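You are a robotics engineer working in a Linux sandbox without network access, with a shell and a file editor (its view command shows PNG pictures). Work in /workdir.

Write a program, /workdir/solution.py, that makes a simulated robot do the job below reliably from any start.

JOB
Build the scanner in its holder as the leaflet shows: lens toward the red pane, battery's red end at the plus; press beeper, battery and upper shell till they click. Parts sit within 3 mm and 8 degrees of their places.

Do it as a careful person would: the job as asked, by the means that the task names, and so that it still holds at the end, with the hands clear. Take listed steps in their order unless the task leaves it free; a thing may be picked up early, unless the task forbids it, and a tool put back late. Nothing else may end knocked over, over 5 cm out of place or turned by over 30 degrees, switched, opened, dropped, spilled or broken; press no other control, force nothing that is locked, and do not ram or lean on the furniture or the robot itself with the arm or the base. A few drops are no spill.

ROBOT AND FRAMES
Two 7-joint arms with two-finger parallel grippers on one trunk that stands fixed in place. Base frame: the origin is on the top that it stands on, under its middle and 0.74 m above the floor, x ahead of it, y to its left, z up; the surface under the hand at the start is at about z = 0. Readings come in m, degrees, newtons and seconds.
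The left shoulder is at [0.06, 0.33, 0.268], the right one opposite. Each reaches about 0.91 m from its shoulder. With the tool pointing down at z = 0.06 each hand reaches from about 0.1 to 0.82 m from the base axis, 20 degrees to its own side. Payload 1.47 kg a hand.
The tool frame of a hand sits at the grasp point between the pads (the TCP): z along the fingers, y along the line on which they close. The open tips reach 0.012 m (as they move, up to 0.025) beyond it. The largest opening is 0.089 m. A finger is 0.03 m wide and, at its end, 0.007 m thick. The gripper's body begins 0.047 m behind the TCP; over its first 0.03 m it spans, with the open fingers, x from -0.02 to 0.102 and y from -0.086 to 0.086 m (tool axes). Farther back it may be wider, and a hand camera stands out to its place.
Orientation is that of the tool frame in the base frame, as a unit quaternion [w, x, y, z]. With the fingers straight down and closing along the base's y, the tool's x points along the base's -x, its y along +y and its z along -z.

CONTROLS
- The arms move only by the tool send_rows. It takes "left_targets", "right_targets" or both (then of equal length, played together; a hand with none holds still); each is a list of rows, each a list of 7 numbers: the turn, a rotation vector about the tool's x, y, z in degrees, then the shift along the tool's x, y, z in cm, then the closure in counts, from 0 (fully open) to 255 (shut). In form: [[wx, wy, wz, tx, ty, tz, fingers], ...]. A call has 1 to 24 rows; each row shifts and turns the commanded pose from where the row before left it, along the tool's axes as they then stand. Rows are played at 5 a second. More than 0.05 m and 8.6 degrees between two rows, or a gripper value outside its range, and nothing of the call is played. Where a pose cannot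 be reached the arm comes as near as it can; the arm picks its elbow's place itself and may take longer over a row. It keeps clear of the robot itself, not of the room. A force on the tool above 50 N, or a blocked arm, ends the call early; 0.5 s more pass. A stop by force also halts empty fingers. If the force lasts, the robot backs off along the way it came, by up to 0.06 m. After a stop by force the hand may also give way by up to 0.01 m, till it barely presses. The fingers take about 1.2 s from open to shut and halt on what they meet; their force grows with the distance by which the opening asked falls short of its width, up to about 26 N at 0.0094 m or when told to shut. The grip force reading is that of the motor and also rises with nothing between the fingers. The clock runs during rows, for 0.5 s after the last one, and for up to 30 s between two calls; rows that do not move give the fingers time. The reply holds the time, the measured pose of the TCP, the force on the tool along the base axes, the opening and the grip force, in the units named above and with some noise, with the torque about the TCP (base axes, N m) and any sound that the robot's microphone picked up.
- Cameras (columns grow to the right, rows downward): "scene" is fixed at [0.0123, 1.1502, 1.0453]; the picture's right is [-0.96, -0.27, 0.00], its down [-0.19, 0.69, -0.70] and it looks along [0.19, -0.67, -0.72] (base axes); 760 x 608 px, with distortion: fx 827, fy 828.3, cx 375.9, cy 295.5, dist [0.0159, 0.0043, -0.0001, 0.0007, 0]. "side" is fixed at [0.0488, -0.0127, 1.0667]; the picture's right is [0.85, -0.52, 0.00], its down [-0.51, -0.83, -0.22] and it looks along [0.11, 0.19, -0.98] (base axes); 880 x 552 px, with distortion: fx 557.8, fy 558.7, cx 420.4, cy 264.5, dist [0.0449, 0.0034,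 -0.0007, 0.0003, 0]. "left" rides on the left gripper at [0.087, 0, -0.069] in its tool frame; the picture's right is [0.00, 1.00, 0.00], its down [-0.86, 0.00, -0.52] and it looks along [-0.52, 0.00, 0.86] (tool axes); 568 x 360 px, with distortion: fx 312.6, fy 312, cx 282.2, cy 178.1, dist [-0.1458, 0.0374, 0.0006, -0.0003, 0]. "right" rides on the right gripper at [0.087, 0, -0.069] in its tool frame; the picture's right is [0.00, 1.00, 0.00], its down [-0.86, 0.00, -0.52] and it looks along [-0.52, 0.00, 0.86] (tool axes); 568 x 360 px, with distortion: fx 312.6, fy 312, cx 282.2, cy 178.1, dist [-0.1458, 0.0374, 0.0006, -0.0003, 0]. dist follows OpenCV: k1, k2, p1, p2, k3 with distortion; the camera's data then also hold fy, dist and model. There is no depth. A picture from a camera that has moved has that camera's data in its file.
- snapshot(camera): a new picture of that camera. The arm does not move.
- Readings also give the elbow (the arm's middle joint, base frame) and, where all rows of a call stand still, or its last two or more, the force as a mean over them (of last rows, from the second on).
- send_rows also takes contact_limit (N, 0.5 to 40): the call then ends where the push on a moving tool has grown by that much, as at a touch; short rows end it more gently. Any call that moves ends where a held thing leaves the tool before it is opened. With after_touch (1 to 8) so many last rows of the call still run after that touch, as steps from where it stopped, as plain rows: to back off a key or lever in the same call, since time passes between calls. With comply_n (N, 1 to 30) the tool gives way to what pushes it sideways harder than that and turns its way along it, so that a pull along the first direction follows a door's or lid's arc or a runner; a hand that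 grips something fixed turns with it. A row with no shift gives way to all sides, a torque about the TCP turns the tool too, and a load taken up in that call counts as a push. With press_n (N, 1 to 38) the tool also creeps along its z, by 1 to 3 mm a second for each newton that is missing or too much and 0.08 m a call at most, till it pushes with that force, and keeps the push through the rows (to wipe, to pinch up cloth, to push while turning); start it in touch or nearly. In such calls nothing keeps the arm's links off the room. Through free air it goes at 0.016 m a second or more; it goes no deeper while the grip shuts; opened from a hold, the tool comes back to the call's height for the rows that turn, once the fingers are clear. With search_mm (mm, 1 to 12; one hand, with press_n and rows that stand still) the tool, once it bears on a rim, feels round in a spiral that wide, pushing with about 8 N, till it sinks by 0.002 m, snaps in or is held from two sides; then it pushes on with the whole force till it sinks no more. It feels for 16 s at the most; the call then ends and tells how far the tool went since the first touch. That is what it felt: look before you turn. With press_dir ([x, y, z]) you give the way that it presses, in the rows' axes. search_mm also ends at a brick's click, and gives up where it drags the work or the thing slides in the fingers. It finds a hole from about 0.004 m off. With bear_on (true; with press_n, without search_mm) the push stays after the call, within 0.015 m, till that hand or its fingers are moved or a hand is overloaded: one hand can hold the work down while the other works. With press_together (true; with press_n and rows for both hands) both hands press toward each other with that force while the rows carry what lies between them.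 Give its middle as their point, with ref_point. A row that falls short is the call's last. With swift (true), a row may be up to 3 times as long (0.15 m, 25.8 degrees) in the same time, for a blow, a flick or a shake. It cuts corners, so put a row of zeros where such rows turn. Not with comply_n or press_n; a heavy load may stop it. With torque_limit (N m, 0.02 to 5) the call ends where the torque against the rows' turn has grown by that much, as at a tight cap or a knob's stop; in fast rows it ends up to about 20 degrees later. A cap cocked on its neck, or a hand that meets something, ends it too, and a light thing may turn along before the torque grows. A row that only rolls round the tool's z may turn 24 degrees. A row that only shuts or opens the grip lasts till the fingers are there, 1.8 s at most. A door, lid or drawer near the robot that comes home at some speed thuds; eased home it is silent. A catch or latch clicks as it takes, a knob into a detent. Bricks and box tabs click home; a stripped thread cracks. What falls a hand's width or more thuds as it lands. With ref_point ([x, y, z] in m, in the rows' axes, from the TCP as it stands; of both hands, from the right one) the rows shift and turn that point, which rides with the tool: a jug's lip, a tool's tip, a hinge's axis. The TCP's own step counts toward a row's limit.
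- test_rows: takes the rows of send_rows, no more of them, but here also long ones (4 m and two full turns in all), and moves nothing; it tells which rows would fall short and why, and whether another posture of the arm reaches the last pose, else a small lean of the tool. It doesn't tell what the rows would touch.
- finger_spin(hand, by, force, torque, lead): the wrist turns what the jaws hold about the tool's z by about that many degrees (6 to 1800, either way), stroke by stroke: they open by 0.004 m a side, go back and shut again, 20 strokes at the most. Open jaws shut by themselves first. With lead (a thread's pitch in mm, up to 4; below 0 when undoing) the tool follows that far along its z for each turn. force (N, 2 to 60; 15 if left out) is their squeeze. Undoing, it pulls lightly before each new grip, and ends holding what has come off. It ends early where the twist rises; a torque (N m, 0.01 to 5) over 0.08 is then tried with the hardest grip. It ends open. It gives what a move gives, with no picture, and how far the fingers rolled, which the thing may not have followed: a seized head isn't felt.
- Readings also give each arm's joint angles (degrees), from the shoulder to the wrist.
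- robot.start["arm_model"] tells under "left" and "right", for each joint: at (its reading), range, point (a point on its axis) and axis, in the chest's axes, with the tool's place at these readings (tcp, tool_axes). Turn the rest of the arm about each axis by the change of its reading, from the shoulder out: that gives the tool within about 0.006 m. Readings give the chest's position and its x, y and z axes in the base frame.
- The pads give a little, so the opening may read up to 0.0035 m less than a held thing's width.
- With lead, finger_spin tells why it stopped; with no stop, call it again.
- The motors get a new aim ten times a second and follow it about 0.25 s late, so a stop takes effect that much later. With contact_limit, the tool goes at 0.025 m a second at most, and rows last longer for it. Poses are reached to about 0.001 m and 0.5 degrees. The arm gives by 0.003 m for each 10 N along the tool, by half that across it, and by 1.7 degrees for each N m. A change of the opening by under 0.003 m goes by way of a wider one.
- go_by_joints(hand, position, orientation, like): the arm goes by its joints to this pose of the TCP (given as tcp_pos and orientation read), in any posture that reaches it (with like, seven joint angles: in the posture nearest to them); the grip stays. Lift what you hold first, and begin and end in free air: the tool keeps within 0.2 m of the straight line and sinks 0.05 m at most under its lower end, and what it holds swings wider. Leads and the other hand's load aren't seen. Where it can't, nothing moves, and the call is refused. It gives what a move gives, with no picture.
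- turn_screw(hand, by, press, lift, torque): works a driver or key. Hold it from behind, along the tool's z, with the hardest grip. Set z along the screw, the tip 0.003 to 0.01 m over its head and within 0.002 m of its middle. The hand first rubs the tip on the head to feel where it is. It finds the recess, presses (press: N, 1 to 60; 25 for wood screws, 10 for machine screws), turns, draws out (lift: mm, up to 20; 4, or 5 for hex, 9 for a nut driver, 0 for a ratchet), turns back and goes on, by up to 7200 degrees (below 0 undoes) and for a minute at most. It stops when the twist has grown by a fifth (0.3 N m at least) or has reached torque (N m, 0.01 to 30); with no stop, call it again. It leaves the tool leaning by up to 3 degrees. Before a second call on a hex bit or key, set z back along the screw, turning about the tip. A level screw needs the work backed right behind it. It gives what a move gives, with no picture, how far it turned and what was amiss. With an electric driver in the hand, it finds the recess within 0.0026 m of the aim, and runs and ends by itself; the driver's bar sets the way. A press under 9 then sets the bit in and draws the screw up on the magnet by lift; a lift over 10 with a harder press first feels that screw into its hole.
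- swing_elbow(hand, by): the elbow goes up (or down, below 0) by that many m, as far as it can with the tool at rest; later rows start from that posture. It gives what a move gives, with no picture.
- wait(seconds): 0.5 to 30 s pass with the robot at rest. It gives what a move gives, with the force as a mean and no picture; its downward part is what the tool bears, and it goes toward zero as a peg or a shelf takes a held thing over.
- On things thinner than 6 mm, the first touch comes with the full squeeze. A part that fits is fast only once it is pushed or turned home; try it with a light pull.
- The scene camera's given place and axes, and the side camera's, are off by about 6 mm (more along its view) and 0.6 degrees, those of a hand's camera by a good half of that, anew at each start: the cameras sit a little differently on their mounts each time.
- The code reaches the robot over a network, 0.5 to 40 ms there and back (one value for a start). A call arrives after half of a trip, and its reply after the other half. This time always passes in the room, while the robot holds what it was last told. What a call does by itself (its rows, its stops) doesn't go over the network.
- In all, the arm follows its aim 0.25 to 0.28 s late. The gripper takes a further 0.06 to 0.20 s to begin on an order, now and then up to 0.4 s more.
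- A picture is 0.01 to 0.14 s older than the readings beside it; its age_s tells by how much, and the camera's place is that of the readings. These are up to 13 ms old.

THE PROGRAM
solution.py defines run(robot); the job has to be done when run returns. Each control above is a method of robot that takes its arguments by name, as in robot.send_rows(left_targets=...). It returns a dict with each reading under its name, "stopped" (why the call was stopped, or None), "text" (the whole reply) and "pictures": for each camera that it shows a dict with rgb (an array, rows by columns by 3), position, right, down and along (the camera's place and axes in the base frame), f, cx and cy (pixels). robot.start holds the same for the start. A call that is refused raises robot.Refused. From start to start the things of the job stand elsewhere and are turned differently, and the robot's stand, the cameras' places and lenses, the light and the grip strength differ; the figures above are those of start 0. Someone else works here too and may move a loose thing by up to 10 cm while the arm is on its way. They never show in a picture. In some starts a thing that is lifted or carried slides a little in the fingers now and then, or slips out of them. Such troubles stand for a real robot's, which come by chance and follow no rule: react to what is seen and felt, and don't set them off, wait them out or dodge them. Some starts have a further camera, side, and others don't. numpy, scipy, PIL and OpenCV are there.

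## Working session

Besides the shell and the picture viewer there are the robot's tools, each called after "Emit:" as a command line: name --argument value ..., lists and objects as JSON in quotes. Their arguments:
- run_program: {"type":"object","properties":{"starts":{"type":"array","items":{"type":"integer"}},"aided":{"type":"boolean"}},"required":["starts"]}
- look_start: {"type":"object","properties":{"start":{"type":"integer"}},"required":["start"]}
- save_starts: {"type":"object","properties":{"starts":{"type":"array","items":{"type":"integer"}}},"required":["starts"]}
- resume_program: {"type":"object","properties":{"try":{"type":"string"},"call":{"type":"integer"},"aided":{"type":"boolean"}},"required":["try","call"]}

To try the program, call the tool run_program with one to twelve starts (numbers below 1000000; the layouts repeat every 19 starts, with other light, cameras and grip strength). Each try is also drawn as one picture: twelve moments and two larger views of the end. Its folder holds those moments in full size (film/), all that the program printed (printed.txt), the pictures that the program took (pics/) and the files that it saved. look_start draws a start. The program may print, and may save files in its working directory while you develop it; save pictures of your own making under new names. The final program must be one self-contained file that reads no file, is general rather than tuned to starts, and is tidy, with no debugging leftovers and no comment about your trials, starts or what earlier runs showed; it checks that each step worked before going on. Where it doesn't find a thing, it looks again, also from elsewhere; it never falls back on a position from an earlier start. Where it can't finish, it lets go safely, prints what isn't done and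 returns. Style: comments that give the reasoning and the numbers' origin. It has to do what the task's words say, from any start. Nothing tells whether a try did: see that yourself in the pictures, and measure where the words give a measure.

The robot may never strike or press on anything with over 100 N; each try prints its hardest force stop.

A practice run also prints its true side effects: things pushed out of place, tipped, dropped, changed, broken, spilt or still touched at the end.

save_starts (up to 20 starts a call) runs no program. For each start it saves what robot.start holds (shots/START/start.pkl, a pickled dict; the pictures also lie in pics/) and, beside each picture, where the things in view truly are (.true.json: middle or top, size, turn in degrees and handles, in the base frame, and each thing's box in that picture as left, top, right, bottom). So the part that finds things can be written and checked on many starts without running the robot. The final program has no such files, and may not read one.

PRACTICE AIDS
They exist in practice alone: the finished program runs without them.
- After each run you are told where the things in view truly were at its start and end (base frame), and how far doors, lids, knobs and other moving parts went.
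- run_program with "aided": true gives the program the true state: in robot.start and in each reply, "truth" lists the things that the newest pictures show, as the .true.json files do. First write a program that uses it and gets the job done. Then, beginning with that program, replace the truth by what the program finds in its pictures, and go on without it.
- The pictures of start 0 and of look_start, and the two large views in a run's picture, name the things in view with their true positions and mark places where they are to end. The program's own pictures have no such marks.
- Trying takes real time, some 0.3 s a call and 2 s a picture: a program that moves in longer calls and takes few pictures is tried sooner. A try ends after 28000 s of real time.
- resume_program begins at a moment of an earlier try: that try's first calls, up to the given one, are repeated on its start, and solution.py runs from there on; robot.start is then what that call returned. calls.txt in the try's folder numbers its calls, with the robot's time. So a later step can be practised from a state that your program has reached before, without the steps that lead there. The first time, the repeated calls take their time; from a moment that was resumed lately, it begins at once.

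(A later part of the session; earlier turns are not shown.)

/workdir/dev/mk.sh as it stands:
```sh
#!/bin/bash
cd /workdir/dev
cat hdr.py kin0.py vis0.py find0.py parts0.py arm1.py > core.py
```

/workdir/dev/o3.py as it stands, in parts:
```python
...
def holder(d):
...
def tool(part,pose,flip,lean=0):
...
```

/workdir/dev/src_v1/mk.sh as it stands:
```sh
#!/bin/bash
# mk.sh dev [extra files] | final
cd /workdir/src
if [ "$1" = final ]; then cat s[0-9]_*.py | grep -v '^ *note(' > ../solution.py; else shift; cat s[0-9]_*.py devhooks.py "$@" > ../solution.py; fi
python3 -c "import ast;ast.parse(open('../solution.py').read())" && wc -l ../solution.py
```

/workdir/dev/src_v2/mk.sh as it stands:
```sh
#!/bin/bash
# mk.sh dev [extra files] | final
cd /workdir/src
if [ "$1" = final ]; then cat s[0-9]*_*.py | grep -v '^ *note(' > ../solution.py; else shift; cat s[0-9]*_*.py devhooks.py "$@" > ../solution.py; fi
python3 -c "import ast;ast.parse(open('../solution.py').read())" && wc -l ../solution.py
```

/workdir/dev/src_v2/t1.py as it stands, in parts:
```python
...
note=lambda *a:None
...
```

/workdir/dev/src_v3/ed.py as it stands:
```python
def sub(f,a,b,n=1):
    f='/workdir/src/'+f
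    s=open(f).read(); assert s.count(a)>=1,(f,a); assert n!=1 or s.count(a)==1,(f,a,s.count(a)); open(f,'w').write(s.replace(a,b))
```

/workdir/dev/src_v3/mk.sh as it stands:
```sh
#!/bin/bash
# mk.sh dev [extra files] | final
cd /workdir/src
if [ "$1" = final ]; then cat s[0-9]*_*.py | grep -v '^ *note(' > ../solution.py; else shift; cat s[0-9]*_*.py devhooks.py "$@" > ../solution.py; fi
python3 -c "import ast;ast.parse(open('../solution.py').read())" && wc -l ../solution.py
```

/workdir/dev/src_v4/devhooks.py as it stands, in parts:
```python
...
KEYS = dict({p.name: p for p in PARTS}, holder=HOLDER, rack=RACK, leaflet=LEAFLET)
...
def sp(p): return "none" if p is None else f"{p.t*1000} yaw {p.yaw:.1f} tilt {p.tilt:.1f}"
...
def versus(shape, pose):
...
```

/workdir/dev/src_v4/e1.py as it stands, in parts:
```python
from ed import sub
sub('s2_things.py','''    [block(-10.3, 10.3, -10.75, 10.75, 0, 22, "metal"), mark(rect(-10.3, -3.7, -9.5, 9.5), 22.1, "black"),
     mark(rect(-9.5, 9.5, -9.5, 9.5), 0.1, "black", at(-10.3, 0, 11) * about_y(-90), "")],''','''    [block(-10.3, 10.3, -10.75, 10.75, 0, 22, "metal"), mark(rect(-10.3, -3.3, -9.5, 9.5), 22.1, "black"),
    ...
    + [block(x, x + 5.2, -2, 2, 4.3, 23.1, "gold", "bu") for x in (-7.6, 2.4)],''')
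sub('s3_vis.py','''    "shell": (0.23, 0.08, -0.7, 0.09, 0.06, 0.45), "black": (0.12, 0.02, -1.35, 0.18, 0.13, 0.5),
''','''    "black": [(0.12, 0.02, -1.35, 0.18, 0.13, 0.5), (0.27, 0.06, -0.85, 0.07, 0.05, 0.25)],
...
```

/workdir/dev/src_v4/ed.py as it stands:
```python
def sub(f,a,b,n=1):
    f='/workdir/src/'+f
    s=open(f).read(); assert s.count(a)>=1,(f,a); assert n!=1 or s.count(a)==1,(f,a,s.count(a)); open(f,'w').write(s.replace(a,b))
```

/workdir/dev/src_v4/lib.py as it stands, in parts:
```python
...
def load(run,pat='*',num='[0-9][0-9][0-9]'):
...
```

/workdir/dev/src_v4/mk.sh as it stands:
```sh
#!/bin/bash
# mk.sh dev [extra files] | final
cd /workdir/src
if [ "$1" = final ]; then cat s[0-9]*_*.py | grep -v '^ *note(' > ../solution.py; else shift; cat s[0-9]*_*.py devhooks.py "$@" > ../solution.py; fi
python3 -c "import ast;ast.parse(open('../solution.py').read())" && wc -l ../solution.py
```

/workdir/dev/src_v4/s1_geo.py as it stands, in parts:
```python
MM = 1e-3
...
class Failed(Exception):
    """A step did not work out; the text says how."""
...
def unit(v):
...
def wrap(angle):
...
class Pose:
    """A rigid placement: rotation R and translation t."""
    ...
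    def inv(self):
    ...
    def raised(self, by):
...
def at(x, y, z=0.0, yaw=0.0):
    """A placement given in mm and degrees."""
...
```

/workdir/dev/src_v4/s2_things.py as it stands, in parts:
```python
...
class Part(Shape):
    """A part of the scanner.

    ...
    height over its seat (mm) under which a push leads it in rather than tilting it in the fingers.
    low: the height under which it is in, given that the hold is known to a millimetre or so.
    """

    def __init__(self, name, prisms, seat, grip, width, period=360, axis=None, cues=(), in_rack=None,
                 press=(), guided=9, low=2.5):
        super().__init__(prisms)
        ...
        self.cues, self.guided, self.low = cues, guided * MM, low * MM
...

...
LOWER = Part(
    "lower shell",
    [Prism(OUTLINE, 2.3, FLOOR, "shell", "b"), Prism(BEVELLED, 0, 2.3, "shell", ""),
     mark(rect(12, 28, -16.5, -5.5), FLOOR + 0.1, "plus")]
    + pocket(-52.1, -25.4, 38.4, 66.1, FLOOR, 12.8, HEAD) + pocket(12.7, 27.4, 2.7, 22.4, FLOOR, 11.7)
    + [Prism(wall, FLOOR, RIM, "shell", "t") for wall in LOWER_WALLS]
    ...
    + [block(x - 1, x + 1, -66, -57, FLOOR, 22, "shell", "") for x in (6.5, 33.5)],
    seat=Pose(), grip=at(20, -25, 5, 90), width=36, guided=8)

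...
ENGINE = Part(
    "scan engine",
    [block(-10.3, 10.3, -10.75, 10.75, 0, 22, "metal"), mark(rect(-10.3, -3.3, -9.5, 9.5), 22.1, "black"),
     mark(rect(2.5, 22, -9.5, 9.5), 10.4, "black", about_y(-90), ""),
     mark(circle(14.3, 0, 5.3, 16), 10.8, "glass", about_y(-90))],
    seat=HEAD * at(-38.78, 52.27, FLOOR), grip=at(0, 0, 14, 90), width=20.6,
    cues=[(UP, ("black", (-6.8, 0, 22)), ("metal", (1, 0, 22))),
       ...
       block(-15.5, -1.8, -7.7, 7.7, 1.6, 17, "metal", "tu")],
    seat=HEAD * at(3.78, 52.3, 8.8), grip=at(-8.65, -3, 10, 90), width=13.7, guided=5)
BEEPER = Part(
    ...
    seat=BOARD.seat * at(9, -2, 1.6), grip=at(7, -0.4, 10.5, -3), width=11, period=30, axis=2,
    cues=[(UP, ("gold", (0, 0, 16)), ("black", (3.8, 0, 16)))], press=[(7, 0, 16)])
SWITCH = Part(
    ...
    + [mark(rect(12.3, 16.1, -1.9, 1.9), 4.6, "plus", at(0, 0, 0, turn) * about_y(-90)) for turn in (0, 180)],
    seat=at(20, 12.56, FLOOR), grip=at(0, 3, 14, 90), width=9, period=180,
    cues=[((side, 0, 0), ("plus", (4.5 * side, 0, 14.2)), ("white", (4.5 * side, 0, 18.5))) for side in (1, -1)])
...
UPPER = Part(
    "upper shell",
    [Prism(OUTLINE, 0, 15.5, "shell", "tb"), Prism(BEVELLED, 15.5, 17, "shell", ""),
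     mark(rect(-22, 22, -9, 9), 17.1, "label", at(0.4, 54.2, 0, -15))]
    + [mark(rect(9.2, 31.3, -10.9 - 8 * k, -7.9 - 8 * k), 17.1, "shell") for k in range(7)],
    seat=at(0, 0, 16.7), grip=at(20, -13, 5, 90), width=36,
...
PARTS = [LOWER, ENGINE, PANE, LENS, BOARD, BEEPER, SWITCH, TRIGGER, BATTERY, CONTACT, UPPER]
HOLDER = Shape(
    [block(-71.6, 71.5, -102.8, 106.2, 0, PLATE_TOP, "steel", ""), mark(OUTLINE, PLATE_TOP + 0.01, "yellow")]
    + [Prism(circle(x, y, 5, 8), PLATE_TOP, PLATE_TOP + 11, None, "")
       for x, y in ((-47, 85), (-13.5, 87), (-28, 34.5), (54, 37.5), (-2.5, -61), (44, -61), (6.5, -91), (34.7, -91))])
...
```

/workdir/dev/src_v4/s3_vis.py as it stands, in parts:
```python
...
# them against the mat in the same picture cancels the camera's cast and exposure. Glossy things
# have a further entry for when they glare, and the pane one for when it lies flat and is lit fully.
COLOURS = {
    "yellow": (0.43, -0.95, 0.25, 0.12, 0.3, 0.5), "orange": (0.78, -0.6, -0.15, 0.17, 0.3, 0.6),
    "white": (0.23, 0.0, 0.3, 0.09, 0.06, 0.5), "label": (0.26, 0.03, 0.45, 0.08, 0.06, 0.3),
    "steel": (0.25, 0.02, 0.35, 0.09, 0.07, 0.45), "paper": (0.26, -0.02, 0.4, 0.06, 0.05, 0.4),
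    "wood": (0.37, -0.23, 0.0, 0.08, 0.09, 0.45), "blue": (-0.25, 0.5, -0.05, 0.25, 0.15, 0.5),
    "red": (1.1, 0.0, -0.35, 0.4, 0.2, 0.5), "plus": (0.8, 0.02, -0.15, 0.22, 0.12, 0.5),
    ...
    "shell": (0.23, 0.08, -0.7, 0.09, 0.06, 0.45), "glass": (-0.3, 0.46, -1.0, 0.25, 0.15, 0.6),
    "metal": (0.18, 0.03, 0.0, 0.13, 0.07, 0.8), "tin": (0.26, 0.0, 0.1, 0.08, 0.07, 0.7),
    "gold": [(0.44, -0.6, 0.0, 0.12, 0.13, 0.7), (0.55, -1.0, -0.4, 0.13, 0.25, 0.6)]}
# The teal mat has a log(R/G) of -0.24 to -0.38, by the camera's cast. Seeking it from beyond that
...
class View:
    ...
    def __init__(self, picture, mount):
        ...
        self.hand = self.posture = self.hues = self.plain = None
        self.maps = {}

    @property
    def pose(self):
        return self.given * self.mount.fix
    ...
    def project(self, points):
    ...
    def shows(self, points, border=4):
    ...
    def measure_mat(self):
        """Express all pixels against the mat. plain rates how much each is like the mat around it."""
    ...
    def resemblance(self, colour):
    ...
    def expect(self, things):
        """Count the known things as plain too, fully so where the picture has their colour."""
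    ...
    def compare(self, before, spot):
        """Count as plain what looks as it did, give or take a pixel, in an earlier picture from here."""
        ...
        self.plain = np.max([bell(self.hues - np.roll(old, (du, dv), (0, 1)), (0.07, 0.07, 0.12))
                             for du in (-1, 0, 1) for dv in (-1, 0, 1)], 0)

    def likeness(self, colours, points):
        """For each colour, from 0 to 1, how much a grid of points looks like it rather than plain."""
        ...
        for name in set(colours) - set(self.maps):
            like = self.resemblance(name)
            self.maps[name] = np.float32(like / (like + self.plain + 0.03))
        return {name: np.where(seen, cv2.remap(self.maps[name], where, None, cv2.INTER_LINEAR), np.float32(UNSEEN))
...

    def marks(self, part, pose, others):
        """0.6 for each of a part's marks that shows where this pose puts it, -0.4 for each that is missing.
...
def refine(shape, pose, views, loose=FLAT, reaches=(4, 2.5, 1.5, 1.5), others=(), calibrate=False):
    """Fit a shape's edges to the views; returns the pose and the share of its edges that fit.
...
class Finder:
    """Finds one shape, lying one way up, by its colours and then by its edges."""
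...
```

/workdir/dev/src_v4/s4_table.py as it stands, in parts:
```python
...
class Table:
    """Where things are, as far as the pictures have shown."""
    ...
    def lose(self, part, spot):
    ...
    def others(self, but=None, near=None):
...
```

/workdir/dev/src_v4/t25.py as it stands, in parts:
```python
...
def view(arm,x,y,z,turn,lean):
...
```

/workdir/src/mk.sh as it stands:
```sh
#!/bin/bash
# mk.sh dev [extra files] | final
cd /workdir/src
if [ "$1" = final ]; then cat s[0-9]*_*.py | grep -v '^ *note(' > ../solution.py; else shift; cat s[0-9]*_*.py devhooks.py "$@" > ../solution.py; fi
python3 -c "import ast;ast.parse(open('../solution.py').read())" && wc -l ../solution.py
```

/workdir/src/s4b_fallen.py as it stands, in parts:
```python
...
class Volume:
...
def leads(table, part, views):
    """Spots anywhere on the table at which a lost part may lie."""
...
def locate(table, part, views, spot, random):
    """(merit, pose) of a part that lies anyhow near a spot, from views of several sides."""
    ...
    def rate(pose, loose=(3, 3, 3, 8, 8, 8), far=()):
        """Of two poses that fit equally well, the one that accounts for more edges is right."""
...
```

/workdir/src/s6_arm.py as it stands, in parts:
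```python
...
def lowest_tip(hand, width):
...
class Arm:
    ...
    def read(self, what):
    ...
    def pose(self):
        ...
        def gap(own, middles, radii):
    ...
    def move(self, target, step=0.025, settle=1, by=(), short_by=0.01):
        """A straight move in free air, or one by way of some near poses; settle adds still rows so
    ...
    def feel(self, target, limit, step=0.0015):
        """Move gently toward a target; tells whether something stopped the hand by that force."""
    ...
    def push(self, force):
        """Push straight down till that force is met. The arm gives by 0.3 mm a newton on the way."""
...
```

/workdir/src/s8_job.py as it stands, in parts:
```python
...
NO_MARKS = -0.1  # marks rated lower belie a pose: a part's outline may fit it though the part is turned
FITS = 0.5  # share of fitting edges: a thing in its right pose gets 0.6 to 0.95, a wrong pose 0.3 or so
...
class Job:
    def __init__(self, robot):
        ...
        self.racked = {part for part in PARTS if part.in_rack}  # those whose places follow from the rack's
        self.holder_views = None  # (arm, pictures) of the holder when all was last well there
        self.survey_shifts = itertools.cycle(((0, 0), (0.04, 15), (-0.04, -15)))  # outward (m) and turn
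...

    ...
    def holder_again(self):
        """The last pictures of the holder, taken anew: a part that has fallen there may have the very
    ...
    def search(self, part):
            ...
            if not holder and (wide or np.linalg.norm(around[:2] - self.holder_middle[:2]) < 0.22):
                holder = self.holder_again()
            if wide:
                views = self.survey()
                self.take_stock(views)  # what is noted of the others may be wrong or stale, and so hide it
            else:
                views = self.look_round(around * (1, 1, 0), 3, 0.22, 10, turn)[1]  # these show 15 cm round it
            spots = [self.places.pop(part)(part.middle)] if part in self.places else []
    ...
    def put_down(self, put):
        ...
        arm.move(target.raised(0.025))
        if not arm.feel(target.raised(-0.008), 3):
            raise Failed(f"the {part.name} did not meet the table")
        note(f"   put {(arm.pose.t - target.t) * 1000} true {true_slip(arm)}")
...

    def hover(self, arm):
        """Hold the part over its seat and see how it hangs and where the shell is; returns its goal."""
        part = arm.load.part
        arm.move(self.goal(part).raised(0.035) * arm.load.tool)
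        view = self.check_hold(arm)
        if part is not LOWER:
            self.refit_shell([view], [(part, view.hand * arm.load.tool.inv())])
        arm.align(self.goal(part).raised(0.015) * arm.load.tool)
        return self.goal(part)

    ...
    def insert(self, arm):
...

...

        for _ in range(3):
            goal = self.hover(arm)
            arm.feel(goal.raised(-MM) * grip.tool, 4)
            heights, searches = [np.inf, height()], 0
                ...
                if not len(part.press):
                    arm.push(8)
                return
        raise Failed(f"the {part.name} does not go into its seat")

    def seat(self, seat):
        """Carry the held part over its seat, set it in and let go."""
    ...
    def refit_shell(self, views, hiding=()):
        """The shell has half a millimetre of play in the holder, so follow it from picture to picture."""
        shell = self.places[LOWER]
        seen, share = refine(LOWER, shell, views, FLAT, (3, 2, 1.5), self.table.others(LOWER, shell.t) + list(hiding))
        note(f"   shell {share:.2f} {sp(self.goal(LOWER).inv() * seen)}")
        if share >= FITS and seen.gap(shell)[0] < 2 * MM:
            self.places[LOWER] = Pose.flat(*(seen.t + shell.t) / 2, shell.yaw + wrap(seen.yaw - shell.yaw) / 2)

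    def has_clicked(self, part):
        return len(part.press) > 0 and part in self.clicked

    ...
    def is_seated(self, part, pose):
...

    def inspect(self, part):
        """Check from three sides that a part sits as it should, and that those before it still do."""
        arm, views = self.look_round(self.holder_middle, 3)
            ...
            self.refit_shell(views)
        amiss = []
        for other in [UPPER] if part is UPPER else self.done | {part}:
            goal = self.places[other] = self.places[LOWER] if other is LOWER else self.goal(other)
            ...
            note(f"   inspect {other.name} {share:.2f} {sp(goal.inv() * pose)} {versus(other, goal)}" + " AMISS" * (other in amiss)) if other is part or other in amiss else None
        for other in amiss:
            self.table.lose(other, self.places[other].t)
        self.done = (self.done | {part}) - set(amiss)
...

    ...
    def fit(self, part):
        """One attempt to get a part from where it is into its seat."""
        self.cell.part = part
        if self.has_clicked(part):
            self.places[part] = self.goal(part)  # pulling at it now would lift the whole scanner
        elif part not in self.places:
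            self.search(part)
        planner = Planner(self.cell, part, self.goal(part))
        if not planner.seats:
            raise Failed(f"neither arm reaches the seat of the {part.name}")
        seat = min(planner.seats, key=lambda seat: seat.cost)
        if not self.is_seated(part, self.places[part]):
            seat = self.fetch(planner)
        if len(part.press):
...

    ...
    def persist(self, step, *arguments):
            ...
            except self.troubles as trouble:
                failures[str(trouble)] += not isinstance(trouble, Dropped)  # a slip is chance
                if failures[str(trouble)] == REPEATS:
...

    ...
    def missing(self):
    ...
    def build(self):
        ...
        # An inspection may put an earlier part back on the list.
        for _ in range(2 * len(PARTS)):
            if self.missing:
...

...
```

View /tmp/a.png

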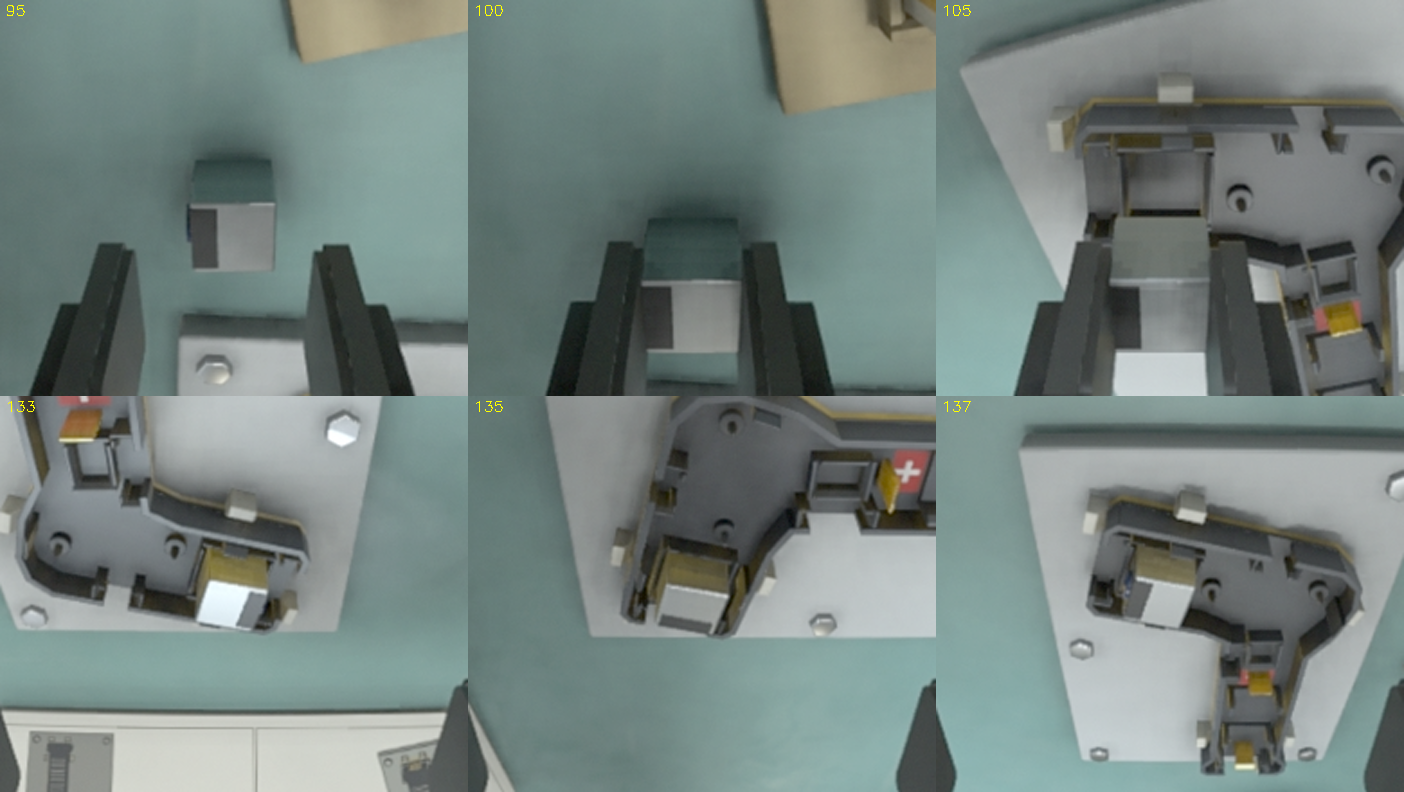

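```bash
cd /workdir/src; cat > t42.py <<'E'
from lib import *
# hues on the seated engine's and board can's sides
for run in ('045_start63','045_start64','044_start62'):
    for v in load(run,'scanengine')[-3:]:
        P={KEYS[n]:Pose(*p) for n,p in v.d['places'].items()};g=P[LOWER]*ENGINE.seat;v.measure_mat()
        for n in ((1,0,0),(0,1,0),(0,-1,0),(0,0,1)):
            n=np.array(n,float);p=g(np.array([(3,0,22) if n[2] else n*10.5+(0,0,17)])*MM)
            if g.R@n@unit(v.pose.t-p[0])>.2 and v.shows(p).all():
                u=np.round(v.project(p)[0]).astype(int);print(run[-2:],n,v.hues[u[1],u[0]],round(float(v.resemblance('metal')[u[1],u[0]]),2))
E
python3 t42.py; cd /workdir/runs; echo shell shares; cat 03[4-8]*/log.txt 04[0-5]*/log.txt | grep "^   shell" | awk '{print $2}' | sort -n | head -25 | tr '\n' ' '; echo; echo heights; for p in "scan engine" "red pane" "lamp lens" "circuit board" "beeper" "trigger switch" "trigger call" "battery" "contact plate"; do echo "$p: $(cat 03[0-8]*/log.txt 04[0-5]*/log.txt | awk -v s="===== $p" '/^=====/{p=(index($0,s)==1)} p&&/^   heights/' | sed 's/.*heights \[\([^]]*\)\].*/[\1]/' | sed 's/  */ /g' | awk -F'[][ ]+' 'NF>3 || $2>1.5' | tr '\n' ' ' | cut -c1-700)"; done
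```

```text
63 [ 0. -1.  0.] [ 0.35 -0.23 -0.53] 0.0
63 [0. 0. 1.] [0.24 0.08 0.74] 0.47
63 [1. 0. 0.] [ 0.35 -0.27 -1.24] 0.0
63 [0. 1. 0.] [ 0.39 -0.43 -0.65] 0.0
63 [0. 0. 1.] [0.28 0.04 0.49] 0.62
63 [1. 0. 0.] [ 0.44 -0.78 -0.94] 0.0
63 [ 0. -1.  0.] [ 0.38 -0.29 -0.38] 0.0
63 [0. 0. 1.] [0.24 0.07 0.4 ] 0.66
64 [0. 0. 1.] [0.26 0.04 0.08] 0.83
64 [1. 0. 0.] [ 0.4  -0.55 -1.02] 0.0
64 [0. 0. 1.] [ 0.25  0.04 -0.21] 0.81
64 [1. 0. 0.] [ 0.42 -0.45 -0.91] 0.0
64 [ 0. -1.  0.] [ 0.45 -0.95 -0.46] 0.0
64 [0. 0. 1.] [0.25 0.09 0.73] 0.41
62 [1. 0. 0.] [ 0.36 -0.31 -1.03] 0.0
62 [ 0. -1.  0.] [ 0.46 -0.89 -0.48] 0.0
62 [0. 0. 1.] [0.24 0.1  0.78] 0.36
62 [0. 0. 1.] [0.28 0.06 0.01] 0.7
62 [1. 0. 0.] [ 0.44 -0.7  -0.83] 0.0
62 [0. 0. 1.] [ 0.25  0.05 -0.05] 0.82
shell shares
0.00 0.00 0.00 0.00 0.45 0.51 0.65 0.66 0.68 0.68 0.68 0.68 0.68 0.68 0.68 0.69 0.69 0.70 0.70 0.70 0.70 0.70 0.70 0.70 0.70 
heights
scan engine: [1.7] [4.91 0.01] [ 5.31 -0.29] [5.2 0.21] 
red pane: [10.62 0.4 ] [ 7.52 -0.38] [12.09 0.3 ] [10.08 1.36] 
lamp lens: [9.7 0.2] [8.21 1.11] [10.9 -0.56] [12. 0.] [13.71 1.5 ] [11.91 -0.06] [10.7 0. ] [4. 0.3] 
circuit board: [ 6.21 -0.2 ] [ 7.24 -0.19] [2.83 0.23] [ 5.94 -0.01] [1.54] [7. 0.19] [2.16] 
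beeper: [3.62 0.32] [3.7 3.58 0.23] [1.55] 
trigger switch: [8.51 1.82] [ 4.18 -0.01] [1.75] [2.07] [1.79] [ 2.91 -0.77] [4.49 0.09] [2.02] [2.63 2.25] [1.86] 
trigger call: [11.09 -0.01] [11.41 0.13] [8.59 0.9 ] [9. 0.6] [12.29 0.31] [12.1 0.04] [11.51 0.11] [11.91 0.11] [12.2 0.2] [11.6 0.42] 
battery: [6.1 3.9] [6.8 5.3] [6.3 2.8] [8.09 4.28] [6.5 5.1] [6.5 4.4] [6.5 4.5] [6.6 4.3] [6.6 5.1] [6.36 5.26] [15.59 5.41] [11.2 4.8] [6.59 3.79] [6. 5.1] [6.2 4.1] [6.5 5.1] [6.1 5.5] [6.29 4.79] [6.29 5.3 ] 
contact plate: [8.51 0.31] [12.29 -0.1 ] [1.52] [10.29 -0.43] [11.13 0.08] [10.48 0.25] [12.1 0.14] 
```

```bash
cd /workdir/runs; for p in "trigger call" "contact plate" "lamp lens" "red pane" "trigger switch"; do echo "== $p"; cat 03[0-8]*/log.txt 04[0-5]*/log.txt | awk -v s="===== $p" '/^=====/{p=(index($0,s)==1)} p&&/^   (probe|landed)/' | sed 's/[][]/ /g' | awk '$1=="landed"{n++; if($4>3){printf "L(%.1f %.1f %.1f)", $2,$3,$4} else {x+=$2;y+=$3;m++}} $1=="probe"{printf "->(%.1f %.1f %.1f)  ", $2,$3,$4} END{print "\n", n, "direct", m, x/m, y/m}'; done; grep -B3 -A3 "^   shell 0.00\|^   shell 0.45\|^   shell 0.51" 03[4-8]*/log.txt 04[0-5]*/log.txt | grep "shell 0\.[045]" | cut -c1-100
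```

```text
== trigger call
->(0.0 0.0 0.0)  ->(0.0 0.0 0.0)  L(-0.1 -0.7 11.1)->(2.5 0.8 -0.0)  L(-0.6 -0.9 11.4)->(-0.5 -1.1 0.1)  L(0.4 -0.0 8.6)L(-0.1 0.7 9.0)L(-0.5 0.7 12.3)->(-0.5 -1.3 0.3)  L(-0.2 0.5 12.1)->(0.2 -1.1 0.0)  L(0.2 -0.2 11.5)->(1.1 -0.8 0.1)  L(0.3 0.7 11.9)->(-0.0 -2.5 0.1)  L(-0.6 -1.4 12.2)->(1.3 -1.4 0.2)  L(-0.2 0.2 11.6)->(0.4 -0.1 0.4)  
 20 direct 10 -0.267 0.028
== contact plate
->(0.0 0.0 0.0)  ->(1.0 0.0 0.0)  L(-0.2 0.4 8.5)L(-0.8 -0.5 12.3)->(0.4 0.9 -0.1)  L(0.1 -0.2 10.3)->(-0.5 0.1 -0.4)  L(2.0 0.1 11.1)->(-1.9 0.3 0.1)  L(-0.5 0.9 10.5)->(-1.0 -1.1 0.2)  L(0.4 -1.1 12.1)->(0.1 1.4 0.1)  
 15 direct 9 -0.0211111 0.106667
== lamp lens
->(0.0 0.0 0.0)  ->(0.0 0.0 0.0)  ->(1.0 0.0 -0.6)  L(1.1 0.6 9.7)->(0.0 0.0 0.0)  L(1.3 0.5 8.2)L(0.6 -0.1 10.9)->(-0.3 -2.2 -0.6)  L(0.1 0.7 12.0)->(-0.7 -1.6 0.0)  L(-0.6 0.2 13.7)->(-0.9 -2.3 1.5)  L(0.4 1.3 11.9)->(-0.1 -1.0 -0.1)  L(-0.5 -1.1 10.7)->(0.2 1.4 0.0)  L(0.8 -0.0 4.0)
 24 direct 16 -0.090625 0.218125
== red pane
->(0.0 0.0 0.0)  ->(0.0 0.0 0.0)  L(-0.1 -0.3 10.6)->(-0.7 0.4 0.4)  L(0.9 0.3 7.5)L(0.3 1.0 12.1)->(-0.4 -1.6 0.3)  L(0.4 0.3 10.1)->(-0.6 0.1 1.4)  
 24 direct 20 0.1775 0.3775
== trigger switch
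->(0.0 0.0 0.0)  ->(0.0 0.0 0.0)  L(-0.5 1.0 8.5)L(-1.4 1.3 4.2)L(-0.3 0.2 4.5)
 20 direct 17 -0.256471 0.403529
035_start41/log.txt:   shell 0.00 [-0.81 -0.51  0.  ] yaw -0.1 tilt 0.0
035_start42/log.txt:   shell 0.00 [ 2.47 -0.57  0.  ] yaw -0.9 tilt 0.0
035_start47/log.txt:   shell 0.51 [ 2.77  0.46 -0.  ] yaw -2.1 tilt 0.0
035_start48/log.txt:   shell 0.45 [-0.14  0.14 -0.  ] yaw 1.5 tilt 0.0
035_start48/log.txt:   shell 0.00 [ 0.37  0.33 -0.  ] yaw 0.1 tilt 0.0
035_start49/log.txt:   shell 0.00 [0.27 0.81 0.  ] yaw -0.1 tilt 0.0
```

```bash
cd /workdir/src; cat > t43.py <<'E'
from lib import *
import lib
lib.note=lambda *a:None
if sys.argv[1]=='1': COLOURS['metal']=[COLOURS['metal'],(0.41,-0.6,-0.7,0.06,0.28,0.35)]
for run in ('045_start63','045_start64','044_start62'):
    V=load(run,'scanengine')[-3:];d=V[-1].d
    T=Table();T.places.update({KEYS[n]:Pose(*p) for n,p in d['places'].items() if KEYS[n] is not ENGINE});T.mat=d['mat']
    g=T.places[LOWER]*ENGINE.seat
    for v in V: v.expect(T.others())
    o=T.others(ENGINE,g.t);p,share=refine(ENGINE,g,V,(1,1,2,3,3,3),(3,2,1.5),o)
    print(run,'true: share',round(share,2),[round(Finder.rate(ENGINE,p,v),2) for v in V],[round(v.marks(ENGINE,p,o),2) for v in V])
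    m,pose=locate(T,ENGINE,V,g((0.003,0.002,0.004)),np.random.default_rng(0));print('   ',round(m,2),sp(g.inv()*pose),flush=True)
E
(python3 t43.py 0 > /tmp/o0 2>&1 & python3 t43.py 1 > /tmp/o1 2>&1; wait); cat /tmp/o0; echo; cat /tmp/o1
```

```text
045_start63 true: share 0.8 [-0.09, 0.06, -0.03] [np.float64(0.6), np.float64(0.6), np.float64(0.6)]
    0.33 [20.96 13.13 18.25] yaw 145.5 tilt 68.5
045_start64 true: share 0.78 [0.07, 0.16, -0.15] [np.float64(0.94), np.float64(0.6), np.float64(0.6)]
    0.33 [11.47  6.39 20.89] yaw -64.2 tilt 113.8
044_start62 true: share 0.83 [-0.21, 0.05, 0.13] [np.float64(0.6), np.float64(0.94), np.float64(0.6)]
    0.3 [25.28 -5.49  7.93] yaw -22.6 tilt 46.8

045_start63 true: share 0.8 [-0.03, 0.07, 0.1] [np.float64(0.6), np.float64(0.6), np.float64(0.6)]
    0.34 [ 5.4  -2.68 24.39] yaw -83.5 tilt 132.3
045_start64 true: share 0.78 [0.02, 0.23, 0.0] [np.float64(0.94), np.float64(0.6), np.float64(0.6)]
    0.6 [ -3.64 -12.5    9.38] yaw -14.9 tilt 43.6
044_start62 true: share 0.83 [-0.06, -0.02, 0.2] [np.float64(0.6), np.float64(0.94), np.float64(0.6)]
    0.56 [-8.2   4.64 12.85] yaw 119.1 tilt 63.7
```

```bash
cd /workdir/src; cat > /tmp/e.py <<'E'
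from ed import sub
sub('s3_vis.py','''        self.maps = {}

    @property
    def pose''','''        self.maps, self.leeway = {}, 0.0

    @property
    def pose''')
sub('s3_vis.py','''                             for du in (-1, 0, 1) for dv in (-1, 0, 1)], 0)
''','''                             for du in (-1, 0, 1) for dv in (-1, 0, 1)], 0)
        self.leeway = 0.1  # any change then counts for something, since bare metal takes on any colour
''')
sub('s3_vis.py','''            like = self.resemblance(name)
            self.maps[name]''','''            like = self.resemblance(name) + self.leeway
            self.maps[name]''')
E
python3 - < /tmp/e.py; cat > t43.py <<'E'
from lib import *
import lib
lib.note=lambda *a:None
if sys.argv[1]=='1': COLOURS['metal']=[COLOURS['metal'],(0.41,-0.6,-0.7,0.06,0.28,0.35)]
for run in ('045_start63','045_start64','044_start62','038_start50','038_start49'):
    if not os.path.exists('/workdir/runs/'+run): continue
    V=load(run,'scanengine')[-3:];d=V[-1].d;C=load(run,'scanengine')[-3:];B=load(run,'lowershell')[-3:]
    if len(V)<3 or V[0].arm!=B[0].arm: continue
    T=Table();T.places.update({KEYS[n]:Pose(*p) for n,p in d['places'].items() if KEYS[n] is not ENGINE});T.mat=d['mat']
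    g=T.places[LOWER]*ENGINE.seat
    for v in V: v.expect(T.others())
    for v in C: v.compare(min(B,key=lambda o:o.hand.gap(v.hand)[1]),T.places[HOLDER]((0.004,0.003,0.025)))
    print(run,[round(Finder.rate(ENGINE,g,v),2) for v in V+C],(leads(T,ENGINE,V+C)[:3]-g.t)*1000 if sys.argv[2:] else '')
    m,pose=locate(T,ENGINE,V+C,g((0.003,0.002,0.008)),np.random.default_rng(0));print('   ',round(m,2),sp(g.inv()*pose),flush=True)
E
(python3 t43.py 0 > /tmp/o0 2>&1 & python3 t43.py 1 > /tmp/o1 2>&1; wait); cat /tmp/o0; echo; cat /tmp/o1
```

```text
045_start63 [-0.1, 0.05, -0.03, 0.33, 0.33, 0.44] 
    0.69 [-4.82  8.31 18.57] yaw 56.8 tilt 77.8
044_start62 [-0.24, 0.04, 0.13, 0.34, 0.25, 0.38] 
    0.73 [ 3.95 -0.18 12.45] yaw 2.4 tilt 56.1

045_start63 [-0.03, 0.07, 0.11, 0.35, 0.32, 0.48] 
    0.8 [-8.41 -2.64  6.78] yaw -164.8 tilt 47.1
044_start62 [-0.08, -0.02, 0.21, 0.39, 0.23, 0.4] 
    1.37 [-0.8   0.12  0.05] yaw 0.8 tilt 1.2
```

```bash
cd /workdir/src; cat > /tmp/e.py <<'E'
from ed import sub
sub('s3_vis.py','''    "metal": (0.18, 0.03, 0.0, 0.13, 0.07, 0.8), "tin": (0.26, 0.0, 0.1, 0.08, 0.07, 0.7),
''','''    "metal": [(0.18, 0.03, 0.0, 0.13, 0.07, 0.8), (0.41, -0.6, -0.7, 0.06, 0.28, 0.35)],
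    "tin": (0.26, 0.0, 0.1, 0.08, 0.07, 0.7),
''')
sub('s3_vis.py','''# have a further entry for when they glare, and the pane one for when it lies flat and is lit fully.
''','''# have a further entry for when they glare, the pane one for when it lies flat and is lit fully, and
# metal one for when it mirrors the holder's yellow.
''')
# deep in a slot counts as in
sub('s2_things.py','''    low: the height under which it is in, given that the hold is known to a millimetre or so.
''','''    low: the height under which it is in: about half the depth of its pocket, since the hold is known to
    a millimetre or so and the fingers may land on a neighbour first. Once let go it drops the rest.
''')
sub('s2_things.py','''press=(), guided=9, low=2.5):''','''press=(), guided=9, low=5):''')
sub('s2_things.py','''grip=at(20, -25, 5, 90), width=36, guided=8)''','''grip=at(20, -25, 5, 90), width=36, guided=8, low=2.5)''')
sub('s2_things.py','''grip=at(0, 0, 14, 90), width=20.6,''','''grip=at(0, 0, 14, 90), width=20.6, low=4,''')
sub('s2_things.py','''width=13.7, guided=5)''','''width=13.7, guided=5, low=2.5)''')
sub('s2_things.py','''("black", (3.8, 0, 16)))], press=[(7, 0, 16)])''','''("black", (3.8, 0, 16)))], press=[(7, 0, 16)], low=2.5)''')
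sub('s2_things.py','''grip=at(0, 3, 14, 90), width=9, period=180,''','''grip=at(0, 3, 14, 90), width=9, period=180, low=3.5,''')
# put down: feel as far as the fingertips
sub('s8_job.py','''        if not arm.feel(target.raised(-0.008), 3):
''','''        # It may have slid far up between the pads, so the way ends only where their tips are on the table.
        if not arm.feel(target.raised(-lowest_tip(target, arm.width) - 6 * MM), 3):
''')
# retreat straight up
sub('s8_job.py''' if False else 's8_job.py','''                    arm.push(8)
                return
''','''                    arm.push(8)
                return
            arm.move(arm.pose.raised(0.02))  # drawn out aslant, it would jam and lift the shell
''')
sub('s8_job.py','''        """The shell has half a millimetre of play in the holder, so follow it from picture to picture."""
''','''        """The shell has half a millimetre of play in the holder, so follow it from picture to picture.
        Tells whether it was seen there."""
''')
sub('s8_job.py','''shell.yaw + wrap(seen.yaw - shell.yaw) / 2)
''','''shell.yaw + wrap(seen.yaw - shell.yaw) / 2)
        return share >= FITS
''')
sub('s8_job.py','''    def hover(self, arm):
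''','''    def hover(self, arm, again):
''')
sub('s8_job.py','''        if part is not LOWER:
            self.refit_shell([view], [(part, view.hand * arm.load.tool.inv())])
''','''        if part is not LOWER and not self.refit_shell([view], [(part, view.hand * arm.load.tool.inv())]) and again:
            raise Failed("the lower shell seems to have shifted")
''')
sub('s8_job.py','''        for _ in range(3):
            goal = self.hover(arm)
''','''        for again in (False, True, True):
            goal = self.hover(arm, again)
''')
sub('s8_job.py','''    def inspect(self, part):
''','''    def sits(self, part, views):
        """Whether the pictures show a part in its seat."""
        goal = self.goal(part)
        around = self.table.others(part, goal.t)
        fits = [refine(part, start, views, (1, 1, 2, 3, 3, 3), (3, 2, 1.5), around)
                for start in (goal, goal.raised(4 * MM))]
        pose, share = max(fits, key=lambda fit: fit[1])
        marks = np.mean([view.marks(part, pose, around) for view in views])
        note(f"   inspect {part.name} {share:.2f} {marks:.2f} {sp(goal.inv() * pose)} {versus(part, goal)}") if part is self.cell.part or share < 0.62 else None
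        # Amid the shell's many edges an empty seat gets a share of up to 0.5.
        return share > 0.58 and marks > NO_MARKS and self.is_seated(part, pose)

    def inspect(self, part):
''')
a=open('s8_job.py').read();i=a.index('        amiss = []\n');j=a.index('        for other in amiss:\n')
a=a[:i]+'''        checked = [UPPER] if part is UPPER else self.done | {part}
        self.places.update({other: self.goal(other) for other in checked if other is not LOWER})
        amiss = [other for other in checked if not self.sits(other, views)]
        note("   AMISS", [other.name for other in amiss]) if amiss else None
'''+a[j:]
open('s8_job.py','w').write(a)
sub('s8_job.py','''                holder = self.holder_again()
            if wide:
''','''                holder = self.holder_again()
            if wide and best[1] is None and holder and self.sits(part, holder):
                self.places[part] = self.goal(part)  # it slipped just over its seat, and fell right in
                return
            if wide:
''')
sub('s8_job.py','''        self.cell.part = part
        if self.has_clicked(part):
''','''        self.cell.part = part
        if self.shaken and part not in (LOWER, UPPER) and not self.refit_shell(self.holder_again()):
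            # The shell has to go back first. What is in it goes along, and is checked then.
            for other in self.done:
                self.places.pop(other, None)
            self.table.lose(LOWER, self.holder_middle)
            self.done.remove(LOWER)
            return
        self.shaken = False
        if self.has_clicked(part) and LOWER in self.done:
''')
sub('s8_job.py','''                failures[str(trouble)] += not''','''                self.shaken = True
                failures[str(trouble)] += not''')
sub('s8_job.py','''        self.holder_views = None  #''','''        self.shaken = False  # whether the last attempt went wrong, and so may have moved the shell
        self.holder_views = None  #''')
sub('s8_job.py','''range(2 * len(PARTS))''','''range(3 * len(PARTS))''')
E
python3 - < /tmp/e.py && ./mk.sh final && python3 /workdir/lint.py; sed -n '/def goal/,/def give_up/p;/def sits/,/def way_to/p;/def fit(/,/def free_hands/p' s8_job.py; cat t1.py
```

```text
2197 ../solution.py
    def goal(self, part):
        nest = self.places[HOLDER] * at(0, 0, PLATE_TOP)
        return nest if part is LOWER else (self.places[LOWER] if LOWER in self.done else nest) * part.seat

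    def give_up_on(self, part, spot, trouble):
    def sits(self, part, views):
        """Whether the pictures show a part in its seat."""
        goal = self.goal(part)
        around = self.table.others(part, goal.t)
        fits = [refine(part, start, views, (1, 1, 2, 3, 3, 3), (3, 2, 1.5), around)
                for start in (goal, goal.raised(4 * MM))]
        pose, share = max(fits, key=lambda fit: fit[1])
        marks = np.mean([view.marks(part, pose, around) for view in views])
        note(f"   inspect {part.name} {share:.2f} {marks:.2f} {sp(goal.inv() * pose)} {versus(part, goal)}") if part is self.cell.part or share < 0.62 else None
        # Amid the shell's many edges an empty seat gets a share of up to 0.5.
        return share > 0.58 and marks > NO_MARKS and self.is_seated(part, pose)

    def inspect(self, part):
        """Check from three sides that a part sits as it should, and that those before it still do."""
        arm, views = self.look_round(self.holder_middle, 3)
        if len(views) < 2:
            raise Failed("neither hand gets round the holder")
        if part is not UPPER:
            self.refit_shell(views)
        checked = [UPPER] if part is UPPER else self.done | {part}
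        self.places.update({other: self.goal(other) for other in checked if other is not LOWER})
        amiss = [other for other in checked if not self.sits(other, views)]
        note("   AMISS", [other.name for other in amiss]) if amiss else None
        for other in amiss:
            self.table.lose(other, self.places[other].t)
        self.done = (self.done | {part}) - set(amiss)
        if not amiss:
            self.holder_views = arm, views

    def way_to_clear(self, part):
    def fit(self, part):
        """One attempt to get a part from where it is into its seat."""
        self.cell.part = part
        if self.shaken and part not in (LOWER, UPPER) and not self.refit_shell(self.holder_again()):
            # The shell has to go back first. What is in it goes along, and is checked then.
            for other in self.done:
                self.places.pop(other, None)
            self.table.lose(LOWER, self.holder_middle)
            self.done.remove(LOWER)
            return
        self.shaken = False
        if self.has_clicked(part) and LOWER in self.done:
            self.places[part] = self.goal(part)  # pulling at it now would lift the whole scanner
        elif part not in self.places:
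            self.search(part)
        planner = Planner(self.cell, part, self.goal(part))
        if not planner.seats:
            raise Failed(f"neither arm reaches the seat of the {part.name}")
        seat = min(planner.seats, key=lambda seat: seat.cost)
        if not self.is_seated(part, self.places[part]):
            seat = self.fetch(planner)
        if len(part.press):
            self.press(seat)
        self.inspect(part)
        if part not in self.done:
            raise Failed(f"the {part.name} does not sit right")

    def free_hands(self):
from lib import *
import lib
class R:
    Refused=KeyError
    def __init__(s,n): s.start=pickle.load(open(f'/workdir/shots/{n}/start.pkl','rb'))
lib.note=lambda *a:None
only='L' in sys.argv
for run in [a for a in sys.argv[1:] if a!='L']:
    V=(load(run,'survey') or load(run,'start'));fix={v.arm:v.mount.fix for v in V};k=8 if int(run[:3])>33 else 6;tr=V[k-1].d['truth'];V=V[:k];[setattr(v,"free",ndimage.minimum_filter(v.free,21)) for v in V];TRUTH.clear();TRUTH.update(tr);t0=time.time();out=[]
    job=Job(R(int(run.split('start')[1])%19));_s=job.table.sight
    def rep(sh,m,p):
        t=TRUTH.get(NAMES.get(sh,'leaflet' if sh is LEAFLET else ''));bad=''
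        if t and p:
            tp=tpose(t)*(at(0,-96.5) if sh is LEAFLET else Pose());per=getattr(sh,'period',360)
            if np.linalg.norm((p.t-tp.t)[:2])>.015 or (per>30 and abs((p.yaw-tp.yaw+per/2)%per-per/2)>8): bad=f'XX({p.t[0]:.2f},{p.t[1]:.2f},{wrap(p.yaw-tp.yaw):.0f})'
            if sh is LEAFLET: bad+=f' {(p.t-tp.t)[:2]*1000} {wrap(p.yaw-tp.yaw):.1f}'
        out.append(f"{getattr(sh,'name','')[-6:]} {m:.2f}{bad}");return m,p
    job.table.sight=lambda f,v:rep(f.shape,*_s(f,v))
    job.table.sight_mat(V);out.append(str(np.round(job.table.mat.ravel()*1000)))
    job.places[LEAFLET]=rep(LEAFLET,*job.table.sight_leaflet(V))[1]
    if not only:
        job.places[HOLDER]=job.table.sight(Finder(HOLDER),V)[1]
        for v in V: v.mount.fix=fix[v.arm]
        job.take_stock(V)
    print(run,round(time.time()-t0,1),'s',' |'.join(out),flush=True)
```

```bash
cd /workdir/src; cat > /tmp/e.py <<'E'
from ed import sub
sub('s8_job.py','''        if self.shaken and part not in (LOWER, UPPER) and not self.refit_shell(self.holder_again()):
            # The shell has to go back first. What is in it goes along, and is checked then.
            for other in self.done:
                self.places.pop(other, None)
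            self.table.lose(LOWER, self.holder_middle)
            self.done.remove(LOWER)
            return
        self.shaken = False
        if self.has_clicked(part) and LOWER in self.done:
''','''        if self.shaken and LOWER in self.done and part is not UPPER:
            self.check_shell()
        self.shaken = False
        if part is not self.missing[0]:
            return  # an earlier part has come out, and has to go back first
        if self.has_clicked(part):
''')
sub('s8_job.py','''    def has_clicked(self, part):
''','''    def check_shell(self):
        """Put the lower shell back on the list if it has left the holder. What is in it will go along."""
        views = self.holder_again()
        if views and not self.refit_shell(views):
            for part in self.done:
                del self.places[part]
            self.table.lose(LOWER, self.holder_middle)
            self.done.remove(LOWER)

    def has_clicked(self, part):
''')
sub('s8_job.py','''        if part is not LOWER and not self.refit_shell([view], [(part, view.hand * arm.load.tool.inv())]) and again:
            raise Failed("the lower shell seems to have shifted")
''','''        in_place = part is LOWER or self.refit_shell([view], [(part, view.hand * arm.load.tool.inv())])
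        if again and not in_place and part is not UPPER:  # that one hides too much of it
            raise Failed("the lower shell seems to have shifted")
''')
sub('s8_job.py','''        """Hold the part over its seat and see how it hangs and where the shell is; returns its goal."""
''','''        """Hold the part over its seat, at first or again after drawing it out, and see how it hangs and
        where the shell is. Returns its goal."""
''')
E
python3 - < /tmp/e.py && ./mk.sh final && python3 /workdir/lint.py; cat > t44.py <<'E'
from lib import *
import lib
class R:
    Refused=KeyError
    def __init__(s,n): s.start=pickle.load(open(f'/workdir/shots/{n}/start.pkl','rb'))
res={}
def nt(s,*a):
    if s.startswith('   inspect'): res.setdefault(cur.name,[]).append(s.split(cur.name)[1].split('[')[0].strip())
lib.note=nt
job=Job(R(0))
for run in sorted(glob.glob('/workdir/runs/03[4-8]*')+glob.glob('/workdir/runs/04[45]*')):
    run=run.split('/')[-1]
    for prev,cur in zip(PARTS,PARTS[1:]):
        fs=sorted(glob.glob(f'/workdir/runs/{run}/{prev.name.replace(" ","")}_[0-9]*.pkl'),key=lambda f:f[-7:])[-3:]
        if len(fs)<3 or not glob.glob(f'/workdir/runs/{run}/{cur.name.replace(" ","")}_[0-9]*.pkl'): continue
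        V=[load(run,'*',f[-7:-4])[0] for f in fs];d=V[-1].d
        job.places.clear();job.places.update({KEYS[n]:Pose(*p) for n,p in d['places'].items() if KEYS[n] is not cur});job.done={LOWER};job.cell.part=cur
        if LOWER in job.places and job.sits(cur,V): res[cur.name][-1]+='!!'
for k,v in res.items(): print(k,len(v),sorted(v)[::-1][:8])
E
(python3 t44.py > /tmp/o0 2>&1 & python3 t1.py 044_start61 044_start62 045_start63 045_start64 038_start50 038_start51 > /tmp/o1 2>&1; wait); cat /tmp/o0 /tmp/o1
```

```text
2205 ../solution.py
scan engine 20 ['0.46 -0.48', '0.43 -0.47', '0.43 -0.39', '0.42 -0.47', '0.42 -0.46', '0.42 -0.39', '0.41 -0.48', '0.40 -0.46']
red pane 19 ['0.47 0.00', '0.45 0.00', '0.44 0.00', '0.44 0.00', '0.43 0.00', '0.43 0.00', '0.43 0.00', '0.43 0.00']
lamp lens 18 ['0.53 0.00', '0.51 0.00', '0.50 0.00', '0.50 0.00', '0.49 0.00', '0.49 0.00', '0.49 0.00', '0.47 0.00']
circuit board 18 ['0.34 0.00', '0.31 0.00', '0.30 0.00', '0.30 0.00', '0.30 0.00', '0.30 0.00', '0.29 0.00', '0.29 0.00']
beeper 18 ['0.53 -0.34', '0.52 -0.30', '0.51 -0.30', '0.50 -0.31', '0.50 -0.24', '0.49 -0.40', '0.49 -0.23', '0.48 -0.33']
trigger switch 15 ['0.53 -0.24', '0.50 -0.15', '0.49 -0.23', '0.49 -0.23', '0.49 -0.17', '0.48 -0.23', '0.46 -0.23', '0.46 -0.07']
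trigger 15 ['0.40 0.00', '0.36 0.00', '0.36 0.00', '0.35 0.00', '0.35 0.00', '0.35 0.00', '0.35 0.00', '0.34 0.00']
battery 15 ['0.50 -0.23', '0.46 -0.24', '0.44 -0.10', '0.42 0.02', '0.42 -0.29', '0.41 0.04', '0.40 0.05', '0.40 0.01']
contact plate 15 ['0.42 -0.26', '0.40 -0.27', '0.40 -0.26', '0.39 -0.27', '0.38 -0.27', '0.37 -0.27', '0.37 -0.27', '0.37 -0.25']
upper shell 14 ['0.38 0.00', '0.38 0.00', '0.37 0.00', '0.36 0.00', '0.36 0.00', '0.36 0.00', '0.35 0.00', '0.35 0.00']
044_start61 17.3 s [ -90. -630.  730.  730.] | 0.95 [0.37 1.65] 0.3 | 1.71 | 1.60 | shell 1.60 | shell 1.50 | shell 1.60 | shell 1.50 |rigger 1.68 | board 1.23 |switch 1.51 |engine 1.25 |beeper 1.37
044_start62 14.7 s [-140. -625.  675.  725.] | 0.83 [-5.8  -0.17] 0.1 | 1.74 | 1.65 | shell 1.65 | shell 1.54 | shell 1.65 | shell 1.54 |rigger 1.70 | board 1.24 |switch 1.39 |engine 1.10 |beeper 1.38
045_start63 14.5 s [ -85. -430.  730.  915.] | 0.95 [0.61 0.4 ] -0.3 | 1.80 | 1.64 | shell 1.74 | shell 1.54 | shell 1.74 | shell 1.54 |rigger 1.67 | board 1.38 |switch 1.41 |engine 1.26 |beeper 1.35
045_start64 19.2 s [ -85. -630.  730.  725.] | 0.93 [ 0.21 -1.24] 0.2 | 1.77 | 1.65 | shell 1.59 | shell 1.54 | shell 1.59 | shell 1.54 |rigger 1.62 | board 1.26 |switch 1.43 |engine 1.21 |beeper 1.40
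Traceback (most recent call last):
  File "/workdir/src/t1.py", line 9, in <module>
    V=(load(run,'survey') or load(run,'start'));fix={v.arm:v.mount.fix for v in V};k=8 if int(run[:3])>33 else 6;tr=V[k-1].d['truth'];V=V[:k];[setattr(v,"free",ndimage.minimum_filter(v.free,21)) for v in V];TRUTH.clear();TRUTH.update(tr);t0=time.time();out=[]
                                                                                                                    ~^^^^^
IndexError: list index out of range
```

```bash
cd /workdir/src; ./mk.sh dev
```

```text
2307 ../solution.py
```

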